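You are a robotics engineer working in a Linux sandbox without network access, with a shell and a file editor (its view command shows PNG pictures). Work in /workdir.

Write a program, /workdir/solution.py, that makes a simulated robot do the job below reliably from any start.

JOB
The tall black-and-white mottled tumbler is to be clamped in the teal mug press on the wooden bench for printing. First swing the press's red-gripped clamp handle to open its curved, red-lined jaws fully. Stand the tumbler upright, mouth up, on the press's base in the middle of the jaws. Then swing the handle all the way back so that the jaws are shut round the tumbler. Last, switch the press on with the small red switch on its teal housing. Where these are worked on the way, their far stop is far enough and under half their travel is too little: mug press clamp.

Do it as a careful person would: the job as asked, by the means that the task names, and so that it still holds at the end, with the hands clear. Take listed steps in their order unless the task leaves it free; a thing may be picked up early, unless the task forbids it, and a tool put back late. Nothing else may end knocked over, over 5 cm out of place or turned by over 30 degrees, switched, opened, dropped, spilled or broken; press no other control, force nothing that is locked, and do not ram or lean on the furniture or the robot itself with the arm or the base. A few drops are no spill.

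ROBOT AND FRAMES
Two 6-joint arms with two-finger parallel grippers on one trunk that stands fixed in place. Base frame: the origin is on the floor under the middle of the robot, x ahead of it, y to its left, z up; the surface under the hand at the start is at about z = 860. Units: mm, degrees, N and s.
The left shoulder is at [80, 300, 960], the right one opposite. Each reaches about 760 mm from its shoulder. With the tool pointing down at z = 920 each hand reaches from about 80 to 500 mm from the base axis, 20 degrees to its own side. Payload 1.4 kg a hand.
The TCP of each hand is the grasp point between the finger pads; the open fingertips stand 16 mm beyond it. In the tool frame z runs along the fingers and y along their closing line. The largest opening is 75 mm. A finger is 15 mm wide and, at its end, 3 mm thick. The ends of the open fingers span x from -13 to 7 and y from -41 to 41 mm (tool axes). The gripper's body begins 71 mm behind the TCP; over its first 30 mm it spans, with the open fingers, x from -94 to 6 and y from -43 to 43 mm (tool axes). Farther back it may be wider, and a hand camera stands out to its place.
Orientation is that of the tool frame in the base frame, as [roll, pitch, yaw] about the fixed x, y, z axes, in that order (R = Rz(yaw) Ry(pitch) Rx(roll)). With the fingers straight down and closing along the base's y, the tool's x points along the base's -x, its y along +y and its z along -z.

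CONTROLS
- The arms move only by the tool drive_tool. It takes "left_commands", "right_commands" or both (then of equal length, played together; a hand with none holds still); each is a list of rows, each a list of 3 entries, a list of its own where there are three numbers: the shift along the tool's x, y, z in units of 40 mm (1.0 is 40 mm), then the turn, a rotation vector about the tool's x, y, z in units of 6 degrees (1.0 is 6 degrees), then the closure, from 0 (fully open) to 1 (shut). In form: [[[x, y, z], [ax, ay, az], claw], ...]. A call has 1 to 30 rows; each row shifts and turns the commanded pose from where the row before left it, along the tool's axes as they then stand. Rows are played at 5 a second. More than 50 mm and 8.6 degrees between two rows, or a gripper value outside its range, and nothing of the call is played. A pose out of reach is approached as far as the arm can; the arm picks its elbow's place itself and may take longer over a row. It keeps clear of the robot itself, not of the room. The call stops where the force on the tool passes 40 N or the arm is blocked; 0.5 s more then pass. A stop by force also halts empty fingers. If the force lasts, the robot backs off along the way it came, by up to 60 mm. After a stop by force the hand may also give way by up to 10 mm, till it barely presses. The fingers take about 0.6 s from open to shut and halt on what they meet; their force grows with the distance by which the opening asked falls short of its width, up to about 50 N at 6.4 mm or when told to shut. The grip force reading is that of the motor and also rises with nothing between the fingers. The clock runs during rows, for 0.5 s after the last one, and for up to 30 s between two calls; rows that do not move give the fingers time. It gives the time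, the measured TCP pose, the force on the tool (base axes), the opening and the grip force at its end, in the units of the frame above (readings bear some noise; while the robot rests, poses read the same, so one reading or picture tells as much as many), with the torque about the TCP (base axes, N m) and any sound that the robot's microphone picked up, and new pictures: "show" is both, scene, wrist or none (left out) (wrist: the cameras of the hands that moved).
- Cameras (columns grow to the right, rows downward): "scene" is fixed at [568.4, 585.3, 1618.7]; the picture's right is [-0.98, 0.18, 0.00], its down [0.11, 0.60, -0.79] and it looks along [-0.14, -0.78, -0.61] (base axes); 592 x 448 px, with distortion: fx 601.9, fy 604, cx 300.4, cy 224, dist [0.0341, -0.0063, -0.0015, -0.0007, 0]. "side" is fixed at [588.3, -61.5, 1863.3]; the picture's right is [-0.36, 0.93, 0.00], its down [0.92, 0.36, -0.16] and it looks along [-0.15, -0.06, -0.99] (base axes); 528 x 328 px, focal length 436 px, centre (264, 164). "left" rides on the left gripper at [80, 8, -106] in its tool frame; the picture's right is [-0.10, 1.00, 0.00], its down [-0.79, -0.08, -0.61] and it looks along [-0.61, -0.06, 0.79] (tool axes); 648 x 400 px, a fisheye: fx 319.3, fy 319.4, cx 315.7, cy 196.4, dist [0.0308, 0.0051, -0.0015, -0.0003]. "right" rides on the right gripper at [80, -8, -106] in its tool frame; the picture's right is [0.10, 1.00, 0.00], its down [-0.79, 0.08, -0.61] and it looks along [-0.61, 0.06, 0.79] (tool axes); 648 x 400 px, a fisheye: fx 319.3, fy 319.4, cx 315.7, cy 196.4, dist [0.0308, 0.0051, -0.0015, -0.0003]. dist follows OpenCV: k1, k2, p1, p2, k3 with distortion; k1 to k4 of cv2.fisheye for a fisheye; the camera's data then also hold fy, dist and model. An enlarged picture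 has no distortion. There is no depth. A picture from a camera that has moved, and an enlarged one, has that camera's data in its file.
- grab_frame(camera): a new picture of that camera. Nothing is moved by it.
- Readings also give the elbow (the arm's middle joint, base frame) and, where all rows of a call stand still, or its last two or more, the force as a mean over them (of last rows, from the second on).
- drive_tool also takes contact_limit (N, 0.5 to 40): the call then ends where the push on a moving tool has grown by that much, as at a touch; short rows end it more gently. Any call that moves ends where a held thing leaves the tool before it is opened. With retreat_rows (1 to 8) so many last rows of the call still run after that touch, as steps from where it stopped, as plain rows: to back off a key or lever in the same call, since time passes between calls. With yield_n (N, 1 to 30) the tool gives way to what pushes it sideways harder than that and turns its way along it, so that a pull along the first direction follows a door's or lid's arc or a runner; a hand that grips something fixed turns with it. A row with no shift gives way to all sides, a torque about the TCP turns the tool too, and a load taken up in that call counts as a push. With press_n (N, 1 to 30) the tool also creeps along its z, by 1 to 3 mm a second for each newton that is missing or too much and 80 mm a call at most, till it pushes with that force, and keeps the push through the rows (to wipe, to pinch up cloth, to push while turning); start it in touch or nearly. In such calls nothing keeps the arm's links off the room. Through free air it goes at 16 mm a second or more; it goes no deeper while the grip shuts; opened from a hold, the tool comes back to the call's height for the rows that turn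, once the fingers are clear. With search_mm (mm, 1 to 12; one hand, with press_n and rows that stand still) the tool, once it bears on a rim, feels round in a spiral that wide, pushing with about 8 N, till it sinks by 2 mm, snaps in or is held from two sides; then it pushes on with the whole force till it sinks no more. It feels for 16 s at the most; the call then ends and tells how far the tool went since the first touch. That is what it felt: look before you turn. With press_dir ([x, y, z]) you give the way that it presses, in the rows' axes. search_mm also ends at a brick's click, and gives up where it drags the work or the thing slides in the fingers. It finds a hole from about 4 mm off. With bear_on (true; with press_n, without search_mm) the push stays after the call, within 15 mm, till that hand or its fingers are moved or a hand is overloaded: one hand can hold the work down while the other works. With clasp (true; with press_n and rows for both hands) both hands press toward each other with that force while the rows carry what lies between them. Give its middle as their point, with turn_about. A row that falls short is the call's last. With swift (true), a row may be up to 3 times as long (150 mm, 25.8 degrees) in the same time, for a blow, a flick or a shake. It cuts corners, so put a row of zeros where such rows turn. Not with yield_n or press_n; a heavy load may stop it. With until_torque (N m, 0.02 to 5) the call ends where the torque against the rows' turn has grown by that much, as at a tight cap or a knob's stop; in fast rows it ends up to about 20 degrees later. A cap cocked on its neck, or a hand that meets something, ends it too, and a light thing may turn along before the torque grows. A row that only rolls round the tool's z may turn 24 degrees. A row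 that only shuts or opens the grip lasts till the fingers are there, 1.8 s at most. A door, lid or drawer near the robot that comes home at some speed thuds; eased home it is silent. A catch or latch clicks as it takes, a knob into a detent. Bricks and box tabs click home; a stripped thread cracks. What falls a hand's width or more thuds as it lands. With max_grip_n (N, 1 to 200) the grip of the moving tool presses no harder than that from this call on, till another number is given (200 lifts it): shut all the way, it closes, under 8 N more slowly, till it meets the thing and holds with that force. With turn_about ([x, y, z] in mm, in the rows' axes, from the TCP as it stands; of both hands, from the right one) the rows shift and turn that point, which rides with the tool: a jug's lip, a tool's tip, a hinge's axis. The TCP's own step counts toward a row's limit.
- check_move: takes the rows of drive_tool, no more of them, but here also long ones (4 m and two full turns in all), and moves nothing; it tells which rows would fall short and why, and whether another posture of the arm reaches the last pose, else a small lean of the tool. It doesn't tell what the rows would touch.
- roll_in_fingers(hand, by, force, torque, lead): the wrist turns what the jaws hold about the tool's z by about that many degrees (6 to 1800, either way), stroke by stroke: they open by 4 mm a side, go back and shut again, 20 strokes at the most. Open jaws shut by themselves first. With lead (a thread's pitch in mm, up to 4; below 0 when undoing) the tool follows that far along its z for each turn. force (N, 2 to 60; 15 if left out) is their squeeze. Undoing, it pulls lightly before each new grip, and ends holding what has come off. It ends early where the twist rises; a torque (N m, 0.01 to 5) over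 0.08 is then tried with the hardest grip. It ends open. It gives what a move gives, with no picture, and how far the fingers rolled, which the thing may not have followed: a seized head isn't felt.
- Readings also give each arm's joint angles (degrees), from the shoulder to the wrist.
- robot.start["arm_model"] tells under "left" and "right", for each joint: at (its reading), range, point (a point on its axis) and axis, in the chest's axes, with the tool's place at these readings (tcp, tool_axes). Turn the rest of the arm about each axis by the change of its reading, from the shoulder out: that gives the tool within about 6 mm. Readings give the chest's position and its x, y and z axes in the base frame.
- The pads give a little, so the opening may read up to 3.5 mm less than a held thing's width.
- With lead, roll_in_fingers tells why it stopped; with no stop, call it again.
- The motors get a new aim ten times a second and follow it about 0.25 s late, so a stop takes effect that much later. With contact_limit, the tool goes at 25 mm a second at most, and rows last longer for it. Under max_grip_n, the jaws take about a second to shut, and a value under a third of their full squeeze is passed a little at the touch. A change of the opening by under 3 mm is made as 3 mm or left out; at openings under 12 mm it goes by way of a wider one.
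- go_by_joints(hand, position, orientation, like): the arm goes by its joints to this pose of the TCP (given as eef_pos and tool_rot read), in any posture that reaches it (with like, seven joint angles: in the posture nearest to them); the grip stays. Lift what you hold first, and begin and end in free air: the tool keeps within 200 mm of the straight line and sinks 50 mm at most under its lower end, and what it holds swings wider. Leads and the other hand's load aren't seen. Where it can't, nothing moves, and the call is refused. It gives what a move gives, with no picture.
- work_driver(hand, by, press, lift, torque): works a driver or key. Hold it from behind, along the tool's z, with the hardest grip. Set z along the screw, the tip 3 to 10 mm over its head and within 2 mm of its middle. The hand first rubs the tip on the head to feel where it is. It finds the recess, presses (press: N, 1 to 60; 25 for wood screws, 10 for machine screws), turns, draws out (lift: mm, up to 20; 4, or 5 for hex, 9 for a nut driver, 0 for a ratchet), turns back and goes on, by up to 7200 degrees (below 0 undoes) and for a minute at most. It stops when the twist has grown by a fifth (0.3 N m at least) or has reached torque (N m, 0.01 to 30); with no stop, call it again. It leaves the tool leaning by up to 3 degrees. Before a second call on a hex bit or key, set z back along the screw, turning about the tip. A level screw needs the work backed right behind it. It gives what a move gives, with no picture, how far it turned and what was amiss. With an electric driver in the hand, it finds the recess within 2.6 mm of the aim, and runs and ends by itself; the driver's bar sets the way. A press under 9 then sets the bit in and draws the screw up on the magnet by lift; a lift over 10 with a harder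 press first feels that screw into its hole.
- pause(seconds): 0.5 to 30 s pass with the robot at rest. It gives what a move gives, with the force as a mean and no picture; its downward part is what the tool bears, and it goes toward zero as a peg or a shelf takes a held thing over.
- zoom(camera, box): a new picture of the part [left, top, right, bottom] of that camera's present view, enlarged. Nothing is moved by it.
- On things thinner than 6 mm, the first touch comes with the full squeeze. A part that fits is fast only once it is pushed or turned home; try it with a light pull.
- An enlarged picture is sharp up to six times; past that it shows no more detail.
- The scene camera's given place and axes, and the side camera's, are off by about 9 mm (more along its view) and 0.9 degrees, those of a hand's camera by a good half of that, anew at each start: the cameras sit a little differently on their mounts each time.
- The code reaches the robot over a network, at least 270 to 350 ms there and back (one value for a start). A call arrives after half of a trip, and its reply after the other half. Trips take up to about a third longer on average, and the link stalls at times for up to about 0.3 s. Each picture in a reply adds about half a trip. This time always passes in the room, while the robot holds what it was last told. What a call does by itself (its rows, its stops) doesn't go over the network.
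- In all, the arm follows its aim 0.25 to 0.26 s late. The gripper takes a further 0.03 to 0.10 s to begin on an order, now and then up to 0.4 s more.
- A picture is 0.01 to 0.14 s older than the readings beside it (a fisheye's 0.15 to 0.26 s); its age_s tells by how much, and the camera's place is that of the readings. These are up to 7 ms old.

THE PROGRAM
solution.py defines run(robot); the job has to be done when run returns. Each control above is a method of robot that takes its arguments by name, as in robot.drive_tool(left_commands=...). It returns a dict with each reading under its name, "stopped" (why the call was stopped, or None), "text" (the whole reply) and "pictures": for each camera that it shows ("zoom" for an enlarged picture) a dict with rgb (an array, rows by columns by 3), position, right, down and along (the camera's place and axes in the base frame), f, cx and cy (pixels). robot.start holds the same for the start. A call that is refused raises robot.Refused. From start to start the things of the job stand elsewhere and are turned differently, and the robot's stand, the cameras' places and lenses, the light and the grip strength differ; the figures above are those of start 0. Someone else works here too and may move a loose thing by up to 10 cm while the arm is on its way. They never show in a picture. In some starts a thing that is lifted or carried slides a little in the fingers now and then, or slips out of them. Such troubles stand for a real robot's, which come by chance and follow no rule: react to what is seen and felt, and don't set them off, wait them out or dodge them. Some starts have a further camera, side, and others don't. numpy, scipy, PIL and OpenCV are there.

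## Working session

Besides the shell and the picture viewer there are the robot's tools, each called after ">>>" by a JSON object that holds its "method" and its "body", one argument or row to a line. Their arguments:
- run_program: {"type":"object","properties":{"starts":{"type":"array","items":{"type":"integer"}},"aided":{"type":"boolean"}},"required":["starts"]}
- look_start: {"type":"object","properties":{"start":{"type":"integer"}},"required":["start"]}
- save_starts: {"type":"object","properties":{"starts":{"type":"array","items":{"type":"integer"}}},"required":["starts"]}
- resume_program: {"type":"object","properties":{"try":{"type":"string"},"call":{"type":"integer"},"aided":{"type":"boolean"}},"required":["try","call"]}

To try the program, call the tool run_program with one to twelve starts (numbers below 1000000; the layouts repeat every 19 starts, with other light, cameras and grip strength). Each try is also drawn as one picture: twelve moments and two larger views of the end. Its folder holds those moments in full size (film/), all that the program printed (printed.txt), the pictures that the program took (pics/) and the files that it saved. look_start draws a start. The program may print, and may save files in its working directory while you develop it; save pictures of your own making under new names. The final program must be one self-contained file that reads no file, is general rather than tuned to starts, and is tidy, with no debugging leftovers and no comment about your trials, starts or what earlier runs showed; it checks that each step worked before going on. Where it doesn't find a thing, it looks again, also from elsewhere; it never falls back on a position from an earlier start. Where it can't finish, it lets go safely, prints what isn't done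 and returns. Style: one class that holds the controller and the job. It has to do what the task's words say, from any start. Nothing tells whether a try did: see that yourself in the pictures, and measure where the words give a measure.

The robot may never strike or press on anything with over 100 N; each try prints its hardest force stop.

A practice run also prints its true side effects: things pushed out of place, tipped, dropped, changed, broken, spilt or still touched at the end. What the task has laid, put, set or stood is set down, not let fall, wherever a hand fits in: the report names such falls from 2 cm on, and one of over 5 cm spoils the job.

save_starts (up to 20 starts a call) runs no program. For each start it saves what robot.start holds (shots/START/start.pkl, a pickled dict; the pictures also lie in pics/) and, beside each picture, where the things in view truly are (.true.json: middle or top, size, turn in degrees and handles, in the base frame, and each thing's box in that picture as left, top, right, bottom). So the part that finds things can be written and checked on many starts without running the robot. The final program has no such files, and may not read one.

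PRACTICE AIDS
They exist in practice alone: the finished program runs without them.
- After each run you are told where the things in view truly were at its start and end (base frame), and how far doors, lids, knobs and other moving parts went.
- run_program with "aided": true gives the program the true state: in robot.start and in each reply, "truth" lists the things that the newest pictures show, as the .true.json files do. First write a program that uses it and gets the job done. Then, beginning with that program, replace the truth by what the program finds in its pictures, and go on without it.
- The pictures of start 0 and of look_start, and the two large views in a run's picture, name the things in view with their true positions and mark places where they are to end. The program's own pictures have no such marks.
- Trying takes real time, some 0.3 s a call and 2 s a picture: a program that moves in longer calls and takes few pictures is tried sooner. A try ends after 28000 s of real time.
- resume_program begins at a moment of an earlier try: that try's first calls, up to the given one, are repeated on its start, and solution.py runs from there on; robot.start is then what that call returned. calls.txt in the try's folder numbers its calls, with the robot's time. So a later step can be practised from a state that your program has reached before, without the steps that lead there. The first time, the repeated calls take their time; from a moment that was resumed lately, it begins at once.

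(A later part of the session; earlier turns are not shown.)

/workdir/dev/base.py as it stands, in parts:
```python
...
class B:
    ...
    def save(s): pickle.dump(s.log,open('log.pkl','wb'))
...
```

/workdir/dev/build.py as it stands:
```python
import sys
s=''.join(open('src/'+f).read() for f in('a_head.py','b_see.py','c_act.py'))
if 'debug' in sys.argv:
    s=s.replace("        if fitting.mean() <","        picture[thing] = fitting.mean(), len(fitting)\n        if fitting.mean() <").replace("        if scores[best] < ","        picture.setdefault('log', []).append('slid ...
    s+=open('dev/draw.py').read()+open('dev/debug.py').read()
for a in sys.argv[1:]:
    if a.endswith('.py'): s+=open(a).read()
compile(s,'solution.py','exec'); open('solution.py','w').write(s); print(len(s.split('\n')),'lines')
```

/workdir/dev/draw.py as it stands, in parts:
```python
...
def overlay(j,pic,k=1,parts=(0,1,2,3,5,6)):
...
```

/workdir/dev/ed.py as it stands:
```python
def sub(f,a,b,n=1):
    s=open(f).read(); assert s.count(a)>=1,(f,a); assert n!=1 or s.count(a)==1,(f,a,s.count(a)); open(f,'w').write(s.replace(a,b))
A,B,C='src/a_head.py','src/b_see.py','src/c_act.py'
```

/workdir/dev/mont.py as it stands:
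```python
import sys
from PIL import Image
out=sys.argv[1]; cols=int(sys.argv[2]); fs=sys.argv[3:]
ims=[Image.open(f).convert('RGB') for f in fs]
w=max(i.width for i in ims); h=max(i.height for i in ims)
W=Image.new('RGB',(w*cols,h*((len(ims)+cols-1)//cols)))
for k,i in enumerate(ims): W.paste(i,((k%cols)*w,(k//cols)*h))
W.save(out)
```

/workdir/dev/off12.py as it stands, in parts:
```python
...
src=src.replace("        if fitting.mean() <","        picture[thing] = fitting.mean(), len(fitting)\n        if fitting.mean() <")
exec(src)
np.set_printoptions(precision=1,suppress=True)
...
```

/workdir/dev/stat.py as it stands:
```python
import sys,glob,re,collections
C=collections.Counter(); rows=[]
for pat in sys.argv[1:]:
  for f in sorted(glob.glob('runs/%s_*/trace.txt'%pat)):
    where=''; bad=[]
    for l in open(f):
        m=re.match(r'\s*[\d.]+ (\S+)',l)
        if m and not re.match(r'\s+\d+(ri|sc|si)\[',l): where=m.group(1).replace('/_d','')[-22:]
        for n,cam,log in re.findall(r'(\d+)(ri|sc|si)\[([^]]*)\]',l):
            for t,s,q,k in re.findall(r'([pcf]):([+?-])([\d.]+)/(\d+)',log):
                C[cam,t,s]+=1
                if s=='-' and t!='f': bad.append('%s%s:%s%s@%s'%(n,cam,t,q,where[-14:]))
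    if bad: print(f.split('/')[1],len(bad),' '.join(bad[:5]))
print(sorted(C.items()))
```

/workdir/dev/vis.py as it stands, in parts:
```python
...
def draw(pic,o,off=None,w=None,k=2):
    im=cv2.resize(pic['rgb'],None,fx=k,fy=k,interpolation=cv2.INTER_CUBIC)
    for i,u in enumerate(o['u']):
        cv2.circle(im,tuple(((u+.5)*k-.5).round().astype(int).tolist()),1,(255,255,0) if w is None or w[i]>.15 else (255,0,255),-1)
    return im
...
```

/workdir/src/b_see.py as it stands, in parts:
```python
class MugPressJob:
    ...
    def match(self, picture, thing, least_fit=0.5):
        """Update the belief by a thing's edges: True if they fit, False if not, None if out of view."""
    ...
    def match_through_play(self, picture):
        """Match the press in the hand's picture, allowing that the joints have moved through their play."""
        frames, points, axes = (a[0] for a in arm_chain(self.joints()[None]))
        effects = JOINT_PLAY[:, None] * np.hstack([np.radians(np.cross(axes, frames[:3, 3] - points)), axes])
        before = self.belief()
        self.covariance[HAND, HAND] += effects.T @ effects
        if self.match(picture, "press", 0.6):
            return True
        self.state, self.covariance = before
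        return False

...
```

```bash
cd /workdir && sed 's/^exec(src)/src=src.replace(\x27"press", 0.6)\x27,\x27"press", 0.2)\x27)\nexec(src)/' dev/off12.py > dev/off12b.py && python dev/off12b.py; cat dev/draw.py; cat dev/debug.py
```

```text
123 41 True 0.77 [-1.4  3.5 11.7 -0.4 -3.3  0.4] -> [-13.3   2.2 -16.9  -2.4   1.1   1. ] | later [-8.5  3.6 11.7  1.  -5.1  0.3]
123 43 True 0.56 [-10.8   2.4 -13.9  -2.1   1.    0.8] -> [-0.7  5.  18.5 -0.  -3.6  0.6] | later [-8.   4.7 13.1  1.  -4.8  0.8]
123 45 True 0.53 [-10.8   2.4 -13.9  -2.1   1.    0.8] -> [-0.4  5.  18.1  0.  -3.6  0.6] | later [-8.   4.7 13.1  1.  -4.8  0.8]
123 47 True 0.55 [ -8.8   2.  -11.   -1.6   0.8   0.6] -> [-5.7  6.4 17.9  0.8 -3.9 -0.2] | later [-7.2  4.5 13.4  1.  -4.7  0.5]
123 48 True 0.68 [-6.8  2.8 -8.6 -1.5 -0.   0.8] -> [-4.7  6.6 17.6  0.6 -3.9 -0.1] | later [-7.1  5.1 13.8  1.1 -4.8  0.4]
256 5 True 0.68 [-0.  0.  0.  0.  0.  0.] -> [-3.8 -2.2 13.8 -2.7 -4.1  1.8] | later [-4.6 -1.  12.1 -1.2 -5.2  1.1]
256 43 True 0.31 [-3.4  1.1 -4.4 -1.5  0.3  0.2] -> [-1.3  1.1 19.7 -1.  -3.8  0.4] | later [-5.1 -1.1  6.6  1.  -5.9  0.8]
256 45 True 0.31 [-3.4  1.1 -4.4 -1.5  0.3  0.2] -> [-1.2  1.1 19.7 -1.  -3.8  0.4] | later [-5.1 -1.1  6.6  1.  -5.9  0.8]
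256 47 True 0.60 [-3.7  0.1 -3.3 -1.2  0.3  0.8] -> [-0.7  0.4 20.3 -0.3 -3.9  0.3] | later [-4.9 -1.   8.   1.2 -5.8  0.8]
256 66 True 0.57 [-3.7 -0.8 12.2 -0.9 -4.1  0.9] -> [-1.9  0.7 14.8 -1.2 -4.4  1.5] | later [-3.  -0.6 16.  -1.2 -3.9  0.2]
1016 45 True 0.52 [-2.5 -1.  -2.1 -1.8 -0.   1. ] -> [ 0.2 -2.8 14.9 -0.9 -4.7  1. ] | later [-3.6 -2.3 11.1  0.8 -4.9  0.8]
1016 48 True 0.54 [-2.5 -1.  -2.1 -1.8 -0.   1. ] -> [-0.7 -2.8 13.5 -0.9 -5.3  1. ] | later [-3.6 -2.3 11.1  0.8 -4.9  0.8]
231 21 True 0.94 [ 0.9 -2.5 -6.8 -1.9  1.4  0.3] -> [ 7.4 -3.6  7.3 -0.4 -1.5 -0.7] | later [ 0.2 -0.3 -6.8 -1.3  1.6  0.2]
231 23 True 0.91 [ 0.9 -2.5 -6.8 -1.9  1.4  0.3] -> [ 7.3 -3.6  7.5 -0.4 -1.5 -0.7] | later [ 0.2 -0.3 -6.8 -1.3  1.6  0.2]
from PIL import Image
def overlay(j,pic,k=1,parts=(0,1,2,3,5,6)):
    im=cv2.resize(np.ascontiguousarray(pic['rgb']),None,fx=k,fy=k,interpolation=cv2.INTER_CUBIC)
    parts=[p for p in parts if (p>3 and pic['name']=='right') or any(p in PARTS[t] for t in j.known)]
    if not parts: return im
    o=j.outline(pic,j.state,parts)
    if len(o['part']):
        off,w=nearest_edges(pic,o,1.5)
        for u,a,b in zip(o['pixels'],off,w): cv2.circle(im,tuple(((u+.5)*k-.5).round().astype(int).tolist()),1 if k>1.5 else 0,(0,255,0) if b>.12 and abs(a)<1.6 else (255,0,255),-1)
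    return im

# ======================= debug wrapper (dev only) =======================
import inspect, pickle, traceback, time
np.set_printoptions(precision=1, suppress=True, linewidth=220)
class Debug(MugPressJob):
    n = 0; calls = 0
    def __init__(s, robot):
        s.f = open('trace.txt', 'w'); s.T = {}; s.last = {}; s.marks=[]
        super().__init__(robot); s.take(robot.start)
    def p(s, *a): print(*a, file=s.f, flush=True)
    def take(s, reply):
        s.T = {t['name']: t for t in reply.get('truth', []) or []}
    def where(s):
        return '/'.join(f.function[:9] for f in inspect.stack(0)[::-1] if f.function not in ('run', 'where', 'drive', 'follow', 'go', 'look', '<lambda>', '<module>', 'with_cup', 'errand','match','<listcomp>') and f.filename == __file__)[-38:]
    def drive(s, commands, **k):
        r = super().drive(commands, **k); s.take(r); s.calls += 1
        heard = [l for l in r['text'].split('\n') if l.startswith('heard')]
        lead = joints_for(s.command[None])[0][0] - s.joints()
        s.p('%5.1f' % r['clock'], s.where(), len(commands), stance_of(s.tool()), 'lead', lead, 'F', np.array(r.get('right_mean force', r['right_contact_force'])), 'o', r['right_opening'], 'g', r['right_gripper_force'], r['stopped'] or '', 'CUT' if r['cut_short'] else '', *heard)
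        return r
    def match(s, pic, thing, *a):
        t0=time.time(); r = super().match(pic, thing, *a); q = pic.get(thing, (0, 0)); pic.setdefault('log', []).append('%s:%s%.2f/%d' % (thing[0], {True: '+', False: '-', None: '?'}[r], *q))
        return r
    def report(s, pics):
        F = s.frames(); txt = ''
        for p in pics:
            if p.get('done'): continue
            p['done'] = 1; s.n += 1; txt += ' %d%s[%s]' % (s.n, p['name'][:2], ' '.join(p.get('log', [])))
            Image.fromarray(overlay(s, p)).save('v%03d_%s.png' % (s.n, p['name']))
        if not txt: return
        T = s.T; e = ''
        if 'tall tumbler' in T: t = T['tall tumbler']; e += ' TRUE cup %s tilt %s foot %s' % (t['centre'][:2], t['tilt'], t['foot_top_z'][0])
        if 'mug press cuff' in T: e += ' press %s %s' % (T['mug press cuff']['top'][:2], T['mug press cuff']['yaw'] + 90)
        if 'mug press clamp' in T: e += ' jaw %s' % T['mug press clamp']['now']
        if 'mug press power switch' in T: e += ' sw %s' % T['mug press power switch']['now']
        s.p('     ', txt, 'P', s.state[:5], 'cup', spot(F[TUMBLER], np.array([0, 0, 105.]))-[0,0,105], np.degrees(F[TUMBLER][:2, 2]), 'inhand', spot(np.linalg.inv(F[TOOL]) @ F[TUMBLER], np.array([0, 0, HOLD_HEIGHT])), 'H', s.state[HAND], e)
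    def unpack(s, reply):
        P = super().unpack(reply); s.pending = getattr(s, 'pending', []) + P
        if reply.get('truth'): s.T.update({t['name']: t for t in reply['truth']})
        return P
    def flush(s):
        P, s.pending = getattr(s, 'pending', []), []; s.report(P)
    def route(s, goal, step):
        s.flush(); t0 = time.time(); r = super().route(goal, step); g = s.clearance(r); s.p('      route', len(r), 'gap %.0f %.0f %.0f' % (g[0], g.min(), g[-1]), 'top %.0f' % r[:, 2].max(), goal); return r
_drive = Debug.drive
def _d(s, commands, **k): s.flush(); return _drive(s, commands, **k)
Debug.drive = _d
def run(robot):
    j = Debug(robot)
    try: j.run()
    except Exception: j.p(traceback.format_exc()); print(traceback.format_exc()[-600:])
    j.flush(); j.p('mount', j.state[MOUNT], 'dead', j.dead_band.ravel()); print('t', j.readings['clock'], 'pics', j.n)
```

```bash
cd /workdir && cat >> dev/off12b.py <<'EOF'
        exec(open('dev/draw.py').read()); Image.fromarray(overlay(j,pic)).save(f'/tmp/o_{start}_{n}.png')
EOF
python dev/off12b.py >/dev/null && python dev/mont.py dev/m1.png 2 /tmp/o_256_43.png /tmp/o_123_45.png /tmp/o_256_47.png /tmp/o_1016_45.png
```

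```text
(no output)
```

View /workdir/dev/m1.png

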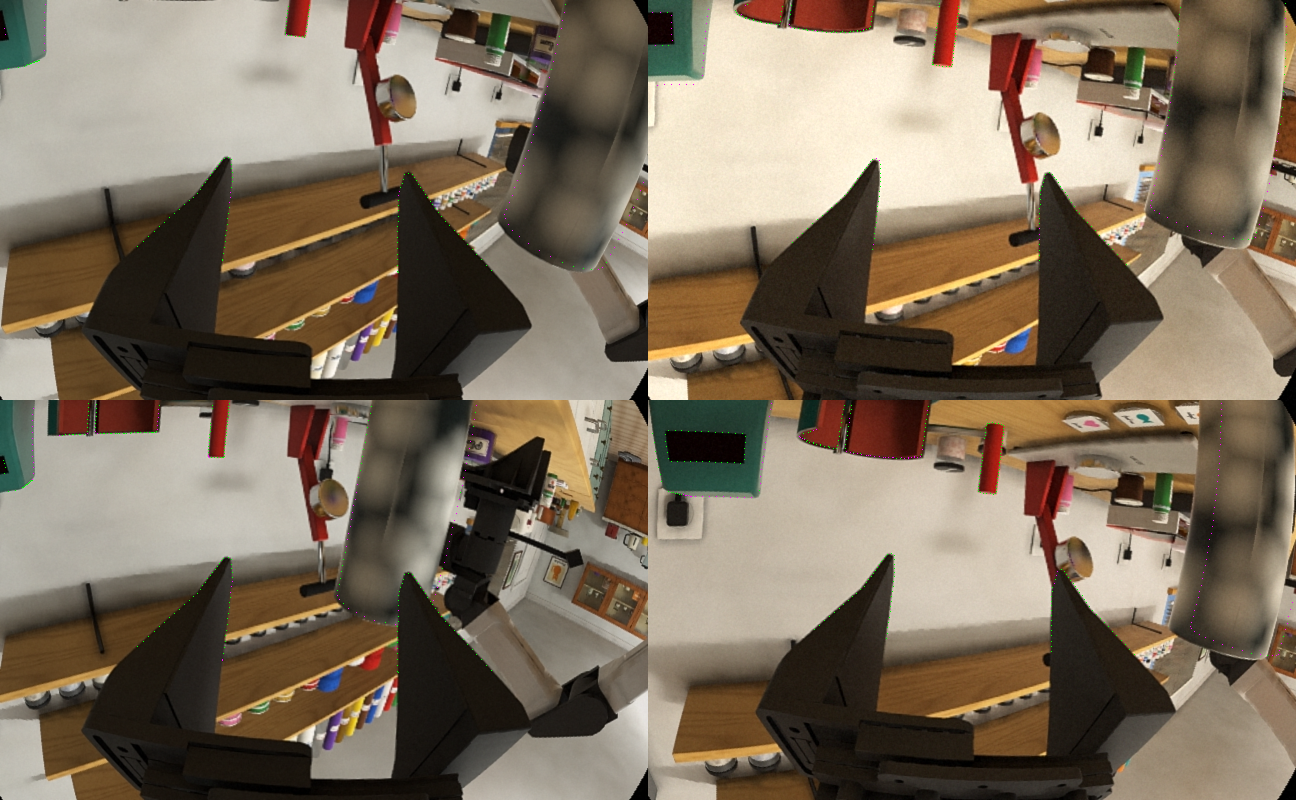

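```bash
cd /workdir && python - <<'EOF'
exec(open('dev/ed.py').read())
sub(B,'''        if self.match(picture, "press", 0.6):
            return True
        self.state''','''        if self.match(picture, "press"):
            return True
        self.state''')
EOF
python dev/off12.py | cut -c1-30; grep -h "switch_is\|switch_on" -A1 runs/035_start*/trace.txt | grep -o "[0-9]*ri\[[^]]*\]" | tr '\n' ' '; python dev/build.py debug
```

```text
123 41 True 0.77 [-1.4  3.5 11
123 43 True 0.56 [-10.8   2.4 
123 45 True 0.53 [-10.8   2.4 
123 47 True 0.55 [ -8.8   2.  
123 48 True 0.68 [-6.8  2.8 -8
256 5 True 0.68 [-0.  0.  0.  
256 43 False 0.31 [-3.4  1.1 -
256 45 False 0.31 [-3.4  1.1 -
256 47 True 0.60 [-3.7  0.1 -3
256 66 True 0.57 [-3.7 -0.8 12
1016 45 True 0.52 [-2.5 -1.  -
1016 48 True 0.54 [-2.5 -1.  -
231 21 True 0.94 [ 0.9 -2.5 -6
231 23 True 0.91 [ 0.9 -2.5 -6
81ri[p:+0.65/306 c:+0.87/62] 83ri[p:+0.88/163 c:+0.76/92] 84ri[p:+0.96/127 c:+0.83/69] 85ri[p:+0.96/116 c:+0.92/61] 86ri[p:+0.96/113] 87ri[p:+0.96/113] 88ri[p:+0.74/113] 89ri[p:+0.78/151] 85ri[p:+0.69/274 c:+0.85/68] 87ri[p:+0.89/149 c:+0.86/93] 88ri[p:+0.96/129 c:+0.84/69] 89ri[p:+0.97/119 c:+0.93/60] 90ri[p:+0.97/111] 91ri[p:+0.96/111] 92ri[p:+0.72/121] 93ri[p:+0.76/174] 82ri[p:+0.69/279 c:+0.82/74] 84ri[p:+0.89/152 c:+0.86/94] 85ri[p:+0.96/140 c:+0.79/78] 86ri[p:+0.93/136 c:+0.82/84] 87ri[p:+0.97/115 c:+0.90/67] 88ri[p:+0.97/111] 89ri[p:+0.97/116] 90ri[p:+0.78/123] 91ri[p:+0.83/182] 88ri[p:+0.72/277 c:+0.92/66] 90ri[p:+0.89/158 c:+0.88/89] 91ri[p:+0.94/139 c:+0.94/63] 92ri[p:+0.94/129 c:+0.86/71] 93ri[p:+0.96/129 c:+0.87/68] 94ri[p:+0.94/117 c:+0.97/60] 95ri[p:+0.93/111] 96ri[p:+0.94/112] 97ri[p:+0.70/116] 98ri[p:+0.82/174] 107ri[p:+0.69/295 c:+0.89/66] 109ri[p:+0.85/161 c:+0.90/93] 110ri[p:+0.98/132 c:+0.91/65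] 111ri[p:+0.96/116 c:+0.98/56] 112ri[p:+0.95/112] 113ri[p:+0.74/113] 114ri[p:+0.80/179] 1347 lines
```

>>> {"method": "run_program", "body": {
  "starts": [123,256,1016,231],
  "aided": true
}}

```text
start 123: the program ran to its end; ended at 320 s after 122 calls; force stops 0; side effects: none; picture: runs/036_start123/film.png
truly, at the start (base frame, mm): mug press clamp middle [663.0, -125.0, 928.0], turned to 0.0 degrees (shut 0.0, open 40.0); tall tumbler middle [440.0, -239.0, 965.0], turned 79.0 degrees; mug press cuff top [690.0, -160.0, 882.0], turned -90.0 degrees; mug press power switch middle [610.0, -288.0, 912.0], turned to -0.0 degrees (shut 0.0, open 44.0); jar candle middle [547.0, 412.0, 900.0], turned -12.0 degrees; badge blank middle [490.0, 100.0, 864.0], turned 90.0 degrees; mug press middle [710.0, -200.0, 935.0], turned -90.0 degrees; craft bench column 4 top drawer middle [597.0, -171.0, 727.0], slid to 0.0 (shut 0.0, open 410.0); craft paint bottle middle [635.0, 370.0, 907.0], turned -160.0 degrees; badge blank middle [565.0, 100.0, 864.0], turned 90.0 degrees; craft bench column 3 top drawer middle [592.0, 275.0, 706.0], slid to 0.0 (shut 0.0, open 410.0); badge press middle [685.0, 230.0, 922.0], turned -90.0 degrees; badge blank middle [640.0, 100.0, 864.0], turned 90.0 degrees; tag engraver start button middle [614.0, 550.0, 913.0], slid to -0.0 (shut 0.0, open 3.0); twine spool middle [717.0, 389.0, 890.0], turned -154.0 degrees; craft bench column 4 second drawer middle [597.0, -171.0, 580.0], slid to 0.0 (shut 0.0, open 410.0)
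truly, at the end (base frame, mm): mug press clamp middle [663.0, -126.0, 928.0], turned to 0.0 degrees (shut 0.0, open 40.0); tall tumbler middle [691.0, -166.0, 987.0], turned 100.0 degrees; mug press cuff top [690.0, -160.0, 882.0], turned -90.0 degrees; mug press power switch middle [610.0, -288.0, 920.0], turned to 44.0 degrees (shut 0.0, open 44.0); jar candle middle [547.0, 412.0, 900.0], turned -12.0 degrees; badge blank middle [490.0, 100.0, 864.0], turned 90.0 degrees; craft paint bottle middle [635.0, 370.0, 907.0], turned -160.0 degrees; badge blank middle [565.0, 100.0, 864.0], turned 90.0 degrees; craft bench column 3 top drawer middle [592.0, 275.0, 706.0], slid to 0.0 (shut 0.0, open 410.0); badge press middle [685.0, 230.0, 922.0], turned -90.0 degrees; badge blank middle [640.0, 100.0, 864.0], turned 90.0 degrees; tag engraver start button middle [614.0, 550.0, 913.0], slid to -0.0 (shut 0.0, open 3.0); twine spool middle [717.0, 389.0, 890.0], turned -154.0 degrees; pet tag middle [480.0, 660.0, 861.0], turned -90.0 degrees; badge press lever middle [741.0, 230.0, 1084.0], turned to -0.0 degrees (shut 0.0, open 65.0); mug press middle [710.0, -200.0, 935.0], turned -90.0 degrees
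truly, parts that move: mug press clamp turns from 0 (shut) to 40 (open) degrees: 0 at the start, 0 to 40 on the way, 0 at the end; mug press power switch turns from 0 (shut) to 44 (open) degrees: -0 at the start, -0 to 44 on the way, 44 at the end; craft bench column 4 top drawer slides from 0 (shut) to 410 (open) mm: 0 at the start, 0 to 0 on the way, 0 at the end; craft bench column 3 top drawer slides from 0 (shut) to 410 (open) mm: 0 at the start, 0 to 0 on the way, 0 at the end; tag engraver start button slides from 0 (shut) to 3 (open) mm: -0 at the start, -0 to -0 on the way, -0 at the end; craft bench column 4 second drawer slides from 0 (shut) to 410 (open) mm: 0 at the start, 0 to 0 on the way, 0 at the end; air purifier door turns from 0 (shut) to 110 (open) degrees: 0 at the start, 0 to 0 on the way, 0 at the end; badge press lever turns from 0 (shut) to 65 (open) degrees: -0 at the start, -0 to -0 on the way, -0 at the end
The tumbler is clamped in the press, and the press is on.
t 319.2 pics 116

start 256: the program ran to its end; ended at 320 s after 123 calls; force stops 0; side effects: none; picture: runs/036_start256/film.png
truly, at the start (base frame, mm): mug press clamp middle [663.0, -125.0, 928.0], turned to 0.0 degrees (shut 0.0, open 40.0); tall tumbler middle [440.0, -239.0, 965.0], turned 79.0 degrees; mug press cuff top [690.0, -160.0, 882.0], turned -90.0 degrees; mug press power switch middle [610.0, -288.0, 912.0], turned to -0.0 degrees (shut 0.0, open 44.0); jar candle middle [547.0, 412.0, 900.0], turned -12.0 degrees; mug press middle [710.0, -200.0, 935.0], turned -90.0 degrees; badge blank middle [490.0, 100.0, 864.0], turned 90.0 degrees; craft bench column 4 top drawer middle [597.0, -171.0, 727.0], slid to 0.0 (shut 0.0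, open 410.0); craft paint bottle middle [635.0, 370.0, 907.0], turned -160.0 degrees; badge blank middle [565.0, 100.0, 864.0], turned 90.0 degrees; craft bench column 3 top drawer middle [592.0, 275.0, 706.0], slid to 0.0 (shut 0.0, open 410.0); badge press middle [685.0, 230.0, 922.0], turned -90.0 degrees; badge blank middle [640.0, 100.0, 864.0], turned 90.0 degrees; tag engraver start button middle [614.0, 550.0, 913.0], slid to -0.0 (shut 0.0, open 3.0); twine spool middle [717.0, 389.0, 890.0], turned -154.0 degrees; craft bench column 4 second drawer middle [597.0, -171.0, 580.0], slid to 0.0 (shut 0.0, open 410.0)
truly, at the end (base frame, mm): mug press clamp middle [663.0, -126.0, 928.0], turned to 0.0 degrees (shut 0.0, open 40.0); tall tumbler middle [690.0, -166.0, 987.0], turned 102.0 degrees; mug press cuff top [690.0, -160.0, 882.0], turned -90.0 degrees; mug press power switch middle [610.0, -288.0, 920.0], turned to 44.0 degrees (shut 0.0, open 44.0); jar candle middle [547.0, 412.0, 900.0], turned -12.0 degrees; badge blank middle [490.0, 100.0, 864.0], turned 90.0 degrees; craft paint bottle middle [635.0, 370.0, 907.0], turned -160.0 degrees; badge blank middle [565.0, 100.0, 864.0], turned 90.0 degrees; craft bench column 3 top drawer middle [592.0, 275.0, 706.0], slid to 0.0 (shut 0.0, open 410.0); badge press middle [685.0, 230.0, 922.0], turned -90.0 degrees; badge blank middle [640.0, 100.0, 864.0], turned 90.0 degrees; tag engraver start button middle [614.0, 550.0, 913.0], slid to -0.0 (shut 0.0, open 3.0); twine spool middle [717.0, 389.0, 890.0], turned -154.0 degrees; pet tag middle [480.0, 660.0, 861.0], turned -90.0 degrees; badge press lever middle [741.0, 230.0, 1084.0], turned to -0.0 degrees (shut 0.0, open 65.0); mug press middle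 [710.0, -200.0, 935.0], turned -90.0 degrees
truly, parts that move: mug press clamp turns from 0 (shut) to 40 (open) degrees: 0 at the start, 0 to 40 on the way, 0 at the end; mug press power switch turns from 0 (shut) to 44 (open) degrees: -0 at the start, -0 to 44 on the way, 44 at the end; craft bench column 4 top drawer slides from 0 (shut) to 410 (open) mm: 0 at the start, 0 to 0 on the way, 0 at the end; craft bench column 3 top drawer slides from 0 (shut) to 410 (open) mm: 0 at the start, 0 to 0 on the way, 0 at the end; tag engraver start button slides from 0 (shut) to 3 (open) mm: -0 at the start, -0 to -0 on the way, -0 at the end; craft bench column 4 second drawer slides from 0 (shut) to 410 (open) mm: 0 at the start, 0 to 0 on the way, 0 at the end; badge press lever turns from 0 (shut) to 65 (open) degrees: -0 at the start, -0 to -0 on the way, -0 at the end; craft bench column 3 second drawer slides from 0 (shut) to 410 (open) mm: 0 at the start, 0 to 0 on the way, 0 at the end
The tumbler is clamped in the press, and the press is on.
t 319.6 pics 109

start 1016: the program ran to its end; ended at 256 s after 96 calls; force stops 0; side effects: none; picture: runs/036_start1016/film.png
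truly, at the start (base frame, mm): mug press clamp middle [663.0, -125.0, 928.0], turned to 0.0 degrees (shut 0.0, open 40.0); tall tumbler middle [440.0, -239.0, 965.0], turned 79.0 degrees; mug press cuff top [690.0, -160.0, 882.0], turned -90.0 degrees; mug press power switch middle [610.0, -288.0, 912.0], turned to -0.0 degrees (shut 0.0, open 44.0); jar candle middle [547.0, 412.0, 900.0], turned -12.0 degrees; badge blank middle [490.0, 100.0, 864.0], turned 90.0 degrees; mug press middle [710.0, -200.0, 935.0], turned -90.0 degrees; craft bench column 4 top drawer middle [597.0, -171.0, 727.0], slid to 0.0 (shut 0.0, open 410.0); craft paint bottle middle [635.0, 370.0, 907.0], turned -160.0 degrees; badge blank middle [565.0, 100.0, 864.0], turned 90.0 degrees; craft bench column 3 top drawer middle [592.0, 275.0, 706.0], slid to 0.0 (shut 0.0, open 410.0); badge press middle [685.0, 230.0, 922.0], turned -90.0 degrees; badge blank middle [640.0, 100.0, 864.0], turned 90.0 degrees; twine spool middle [717.0, 389.0, 890.0], turned -154.0 degrees; tag engraver start button middle [614.0, 550.0, 913.0], slid to -0.0 (shut 0.0, open 3.0); craft bench column 4 second drawer middle [597.0, -171.0, 580.0], slid to 0.0 (shut 0.0, open 410.0)
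truly, at the end (base frame, mm): mug press clamp middle [663.0, -126.0, 928.0], turned to 0.0 degrees (shut 0.0, open 40.0); tall tumbler middle [692.0, -166.0, 987.0], turned 83.0 degrees; mug press cuff top [690.0, -160.0, 882.0], turned -90.0 degrees; mug press power switch middle [610.0, -288.0, 920.0], turned to 44.0 degrees (shut 0.0, open 44.0); jar candle middle [547.0, 412.0, 900.0], turned -12.0 degrees; badge blank middle [490.0, 100.0, 864.0], turned 90.0 degrees; craft paint bottle middle [635.0, 370.0, 907.0], turned -160.0 degrees; badge blank middle [565.0, 100.0, 864.0], turned 90.0 degrees; craft bench column 3 top drawer middle [592.0, 275.0, 706.0], slid to 0.0 (shut 0.0, open 410.0); badge press middle [685.0, 230.0, 922.0], turned -90.0 degrees; badge blank middle [640.0, 100.0, 864.0], turned 90.0 degrees; twine spool middle [717.0, 389.0, 890.0], turned -154.0 degrees; tag engraver start button middle [614.0, 550.0, 913.0], slid to -0.0 (shut 0.0, open 3.0); pet tag middle [480.0, 660.0, 861.0], turned -90.0 degrees; badge press lever middle [741.0, 230.0, 1084.0], turned to -0.0 degrees (shut 0.0, open 65.0); mug press middle [710.0, -200.0, 935.0], turned -90.0 degrees
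truly, parts that move: mug press clamp turns from 0 (shut) to 40 (open) degrees: 0 at the start, 0 to 40 on the way, 0 at the end; mug press power switch turns from 0 (shut) to 44 (open) degrees: -0 at the start, -0 to 44 on the way, 44 at the end; craft bench column 4 top drawer slides from 0 (shut) to 410 (open) mm: 0 at the start, 0 to 0 on the way, 0 at the end; craft bench column 3 top drawer slides from 0 (shut) to 410 (open) mm: 0 at the start, 0 to 0 on the way, 0 at the end; tag engraver start button slides from 0 (shut) to 3 (open) mm: -0 at the start, -0 to -0 on the way, -0 at the end; craft bench column 4 second drawer slides from 0 (shut) to 410 (open) mm: 0 at the start, 0 to 0 on the way, 0 at the end; air purifier door turns from 0 (shut) to 110 (open) degrees: 0 at the start, 0 to 0 on the way, 0 at the end; badge press lever turns from 0 (shut) to 65 (open) degrees: -0 at the start, -0 to -0 on the way, -0 at the end
The tumbler is clamped in the press, and the press is on.
t 256.0 pics 89

start 231: the program ran to its end; ended at 267 s after 111 calls; force stops 0; side effects: none; picture: runs/036_start231/film.png
truly, at the start (base frame, mm): mug press clamp middle [613.0, -125.0, 928.0], turned to 0.0 degrees (shut 0.0, open 40.0); tall tumbler middle [408.0, -142.0, 965.0], turned 105.0 degrees; mug press cuff top [640.0, -160.0, 882.0], turned -90.0 degrees; mug press power switch middle [560.0, -288.0, 912.0], turned to -0.0 degrees (shut 0.0, open 44.0); jar candle middle [497.0, 412.0, 900.0], turned -12.0 degrees; craft paint bottle middle [585.0, 370.0, 907.0], turned -160.0 degrees; badge blank middle [440.0, 100.0, 864.0], turned 90.0 degrees; craft bench column 3 top drawer middle [542.0, 275.0, 706.0], slid to 0.0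 (shut 0.0, open 410.0); badge blank middle [515.0, 100.0, 864.0], turned 90.0 degrees; craft bench column 4 top drawer middle [547.0, -171.0, 727.0], slid to 0.0 (shut 0.0, open 410.0); badge press middle [635.0, 230.0, 922.0], turned -90.0 degrees; mug press middle [660.0, -200.0, 935.0], turned -90.0 degrees; badge blank middle [590.0, 100.0, 864.0], turned 90.0 degrees; twine spool middle [667.0, 389.0, 890.0], turned -154.0 degrees; tag engraver start button middle [564.0, 550.0, 913.0], slid to -0.0 (shut 0.0, open 3.0); badge press lever middle [691.0, 230.0, 1084.0], turned to -0.0 degrees (shut 0.0, open 65.0)
truly, at the end (base frame, mm): mug press clamp middle [613.0, -125.0, 928.0], turned to 0.0 degrees (shut 0.0, open 40.0); tall tumbler middle [640.0, -165.0, 987.0], turned 86.0 degrees; mug press cuff top [640.0, -160.0, 882.0], turned -90.0 degrees; mug press power switch middle [560.0, -288.0, 920.0], turned to 44.0 degrees (shut 0.0, open 44.0); jar candle middle [497.0, 412.0, 900.0], turned -12.0 degrees; craft paint bottle middle [585.0, 370.0, 907.0], turned -160.0 degrees; badge blank middle [440.0, 100.0, 864.0], turned 90.0 degrees; craft bench column 3 top drawer middle [542.0, 275.0, 706.0], slid to 0.0 (shut 0.0, open 410.0); badge blank middle [515.0, 100.0, 864.0], turned 90.0 degrees; badge press middle [635.0, 230.0, 922.0], turned -90.0 degrees; badge blank middle [590.0, 100.0, 864.0], turned 90.0 degrees; twine spool middle [667.0, 389.0, 890.0], turned -154.0 degrees; tag engraver start button middle [564.0, 550.0, 913.0], slid to -0.0 (shut 0.0, open 3.0); badge press lever middle [691.0, 230.0, 1084.0], turned to -0.0 degrees (shut 0.0, open 65.0); pet tag middle [430.0, 660.0, 861.0], turned -90.0 degrees; mug press middle [660.0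, -200.0, 935.0], turned -90.0 degrees
truly, parts that move: mug press clamp turns from 0 (shut) to 40 (open) degrees: 0 at the start, 0 to 40 on the way, 0 at the end; mug press power switch turns from 0 (shut) to 44 (open) degrees: -0 at the start, -0 to 44 on the way, 44 at the end; craft bench column 3 top drawer slides from 0 (shut) to 410 (open) mm: 0 at the start, 0 to 0 on the way, 0 at the end; craft bench column 4 top drawer slides from 0 (shut) to 410 (open) mm: 0 at the start, 0 to 0 on the way, 0 at the end; tag engraver start button slides from 0 (shut) to 3 (open) mm: -0 at the start, -0 to -0 on the way, -0 at the end; badge press lever turns from 0 (shut) to 65 (open) degrees: -0 at the start, -0 to -0 on the way, -0 at the end; craft bench column 3 second drawer slides from 0 (shut) to 410 (open) mm: 0 at the start, 0 to 0 on the way, 0 at the end
The tumbler is clamped in the press, and the press is on.
t 267.0 pics 96
```

```bash
cd /workdir && cp -r src src_v8 && python dev/stat.py 036 && cat dev/x_stress.py dev/x_refind.py dev/x_resync.py && cat dev/sum.py dev/tr.sh dev/t2.sh
```

```text
036_start1016 4 2si:p0.43@ 40ri:p0.27@_han/leave_han 42ri:p0.08@ick_cup/travel 61ri:p0.48@seat_cup/servo
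036_start123 16 2si:c0.21@ 39ri:p0.25@_han/leave_han 41ri:p0.09@ick_cup/travel 41ri:p0.43@ick_cup/travel 43ri:c0.43@ick_cup/travel
036_start231 12 1sc:c0.49@ 21ri:p0.23@/set_down/grip 23ri:p0.26@/set_down/grip 26sc:c0.48@ach_for/travel 28sc:c0.46@ach_for/travel
036_start256 18 1sc:c0.28@ 2si:p0.44@ 5ri:p0.43@rvey/look_roun 5ri:p0.44@rvey/look_roun 44ri:p0.08@ick_cup/travel
[(('ri', 'c', '+'), 202), (('ri', 'c', '-'), 15), (('ri', 'c', '?'), 12), (('ri', 'f', '+'), 16), (('ri', 'p', '+'), 238), (('ri', 'p', '-'), 25), (('ri', 'p', '?'), 1), (('sc', 'c', '+'), 127), (('sc', 'c', '-'), 7), (('sc', 'c', '?'), 1), (('sc', 'p', '+'), 147), (('si', 'c', '+'), 3), (('si', 'c', '-'), 1), (('si', 'p', '+'), 2), (('si', 'p', '-'), 2)]

class Proxy:
    def __init__(s, robot):
        s.r = robot; s.Refused = robot.Refused; s.job = None
        s.start = dict(robot.start, pictures={k: v for k, v in robot.start['pictures'].items() if k != 'side'})
        s.rng = np.random.default_rng(int(abs(robot.start['pictures']['scene']['position'][0]) * 1000)); s.nudges = 0
    def grab_frame(s, **k): return s.r.grab_frame(**k)
    def drive_tool(s, right_commands, **k):
        j = s.job; rows = [list(r) for r in right_commands]; w = j.where()
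        if j.held is not None and j.claw == 1 and len(rows) > 3 and 'set_down' not in w and s.rng.random() < SLIP_P:
            i = s.rng.integers(0, len(rows) - 3); rows[i][2] = rows[i + 1][2] = 0.0; j.p('      INJECT slip row', i, 'of', len(rows))
        reply = s.r.drive_tool(right_commands=rows, **k)
        if j.held is None and 'cup' in j.known and 'pick_cup' in w and 'grip' not in w and 'relax' not in w and not j.cup_on_press() and s.rng.random() < NUDGE_P:
            a = s.rng.random() * 360; d = heading(a)[:2] * s.rng.uniform(25, 100); j.state[5:7] += d; j.p('      INJECT nudge', d)
        return reply
SLIP_P, NUDGE_P = 0.2, 0.05
def run(robot):
    px = Proxy(robot); j = px.job = Debug(px)
    try: j.run()
    except Exception: j.p(traceback.format_exc()); print(traceback.format_exc()[-600:])
    j.flush(); print('t', j.readings['clock'], 'pics', j.n)

_fa = Debug.find_again
def _f(s, pictures, thing, partly):
    if s.held is not None and thing == 'cup':
        s.dumps = getattr(s, 'dumps', []) + [dict(state=s.state.copy(), covariance=s.covariance.copy(), readings={k: v for k, v in s.readings.items() if k != 'pictures'}, held=s.held, blotches=s.blotches, known=set(s.known), pics=[{k: v for k, v in p.items() if k != 'smooth'} for p in pictures], T=dict(s.T))]
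        pickle.dump(s.dumps, open('refind.pkl', 'wb'))
    return _fa(s, pictures, thing, partly)
Debug.find_again = _f

class Spy:
    def __init__(s, robot): s.r = robot; s.Refused = robot.Refused; s.start = robot.start; s.job = None
    def grab_frame(s, **k): return s.r.grab_frame(**k)
    def drive_tool(s, **k): return s.r.drive_tool(**k)
    def go_by_joints(s, **k):
        try: r = s.r.go_by_joints(**k)
        except s.Refused as e: s.job.p('      GBJ refused', e); raise
        s.job.p('      GBJ moved', np.array(r['right_eef_pos']) - k['position'], r['right_opening'], r['stopped'], 'F', r['right_contact_force']); return r
_st = Debug.strain
def _s(s, *a, **k): _st(s, *a, **k); s.come_to_rest()
Debug.strain = _s
_ca = Debug.carry
def _c(s, *a, **k): _ca(s, *a, **k); s.come_to_rest()
Debug.carry = _c
def run(robot):
    px = Spy(robot); j = px.job = Debug(px)
    try: j.run()
    except Exception: j.p(traceback.format_exc()); print(traceback.format_exc()[-600:])
    j.flush(); print('t', j.readings['clock'], 'pics', j.n)
import sys,re,glob
for d in sorted(sum([glob.glob(f'runs/{a}*') for a in sys.argv[1:]],[])):
    L=open(d+'/trace.txt').read().split('\n'); 
    F=lambda l:[float(x) for x in re.search(r' F \[([^\]]*)\]',l).group(1).split()]
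    nrm=lambda v:round(sum(x*x for x in v)**.5)
    cs=[nrm(F(l)) for l in L if 'free_catc/strain' in l]; sw=[nrm(F(l)) for l in L if 'switch_on/strain' in l]
    T=[l for l in L if 'TRUE cup' in l]
    seat=None; g=re.findall(r'TRUE cup \[([^\]]*)\] tilt (\S+) foot (\S+)(?: press \[([^\]]*)\])?',' '.join(T))
    moves=[]
    for a,b in zip(g,g[1:]):
        pa,pb=[[float(x) for x in t[0].split(',')] for t in(a,b)]
        if float(a[2])<862 and float(b[2])<862 and nrm([pa[0]-pb[0],pa[1]-pb[1]])>6: moves.append((pa,pb))
    i=next((k for k,l in enumerate(L) if 'shut_clam' in l),None)
    if i:
        for l in L[i:]:
            m=re.search(r'TRUE cup \[([^\]]*)\].* press \[([^\]]*)\]',l)
            if m: a,b=[[float(x) for x in t.split(',')] for t in m.groups()]; seat=(a[0]-b[0],a[1]-b[1]); break
    print(d[5:],'catch',cs,'sw',sw,'seat',seat,'maxtilt',max([float(t[1]) for t in g]+[0]),'moves',moves,'picks',sum('pick_cup/relax' in l for l in L),'stops',[l[:40]+l[l.index('stopped'):][:70] for l in L if 'stopped' in l],'cut',sum('CUT' in l for l in L),'bad',sum(l.count(':-') for l in L),'side','si[' in L[0], 'recover' if any('recover' in l for l in L) else '', 'round' if any('look_roun' in l for l in L) else '')
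#!/bin/bash
# compact trace: tr.sh RUN [from] [to]
sed -E 's/ +TRUE cup/ TRUE/; s/ H \[[^]]*\]//; s/ +/ /g; s/\/_d//' runs/$1*/trace.txt | sed -n "${2:-1},${3:-9999}p" | cut -c1-260
#!/bin/bash
# t2.sh RUN from to : compact trace without cup detail
sed -E 's/ H \[[^]]*\]//; s/ +/ /g; s/\/_d//; s/ ?c:[+?-][0-9.]+\/[0-9]+//g; s/ cup \[[^]]*\] \[[^]]*\] inhand \[[^]]*\]//; s/ TRUE cup \[[^]]*\] tilt [^ ]+ foot [^ ]+/ TRUE/; s/ lead \[[^]]*\]//; s/open_clam\///' runs/$1*/trace.txt | sed -n "${2:-1},${3:-9999}p" | cut -c1-220
```

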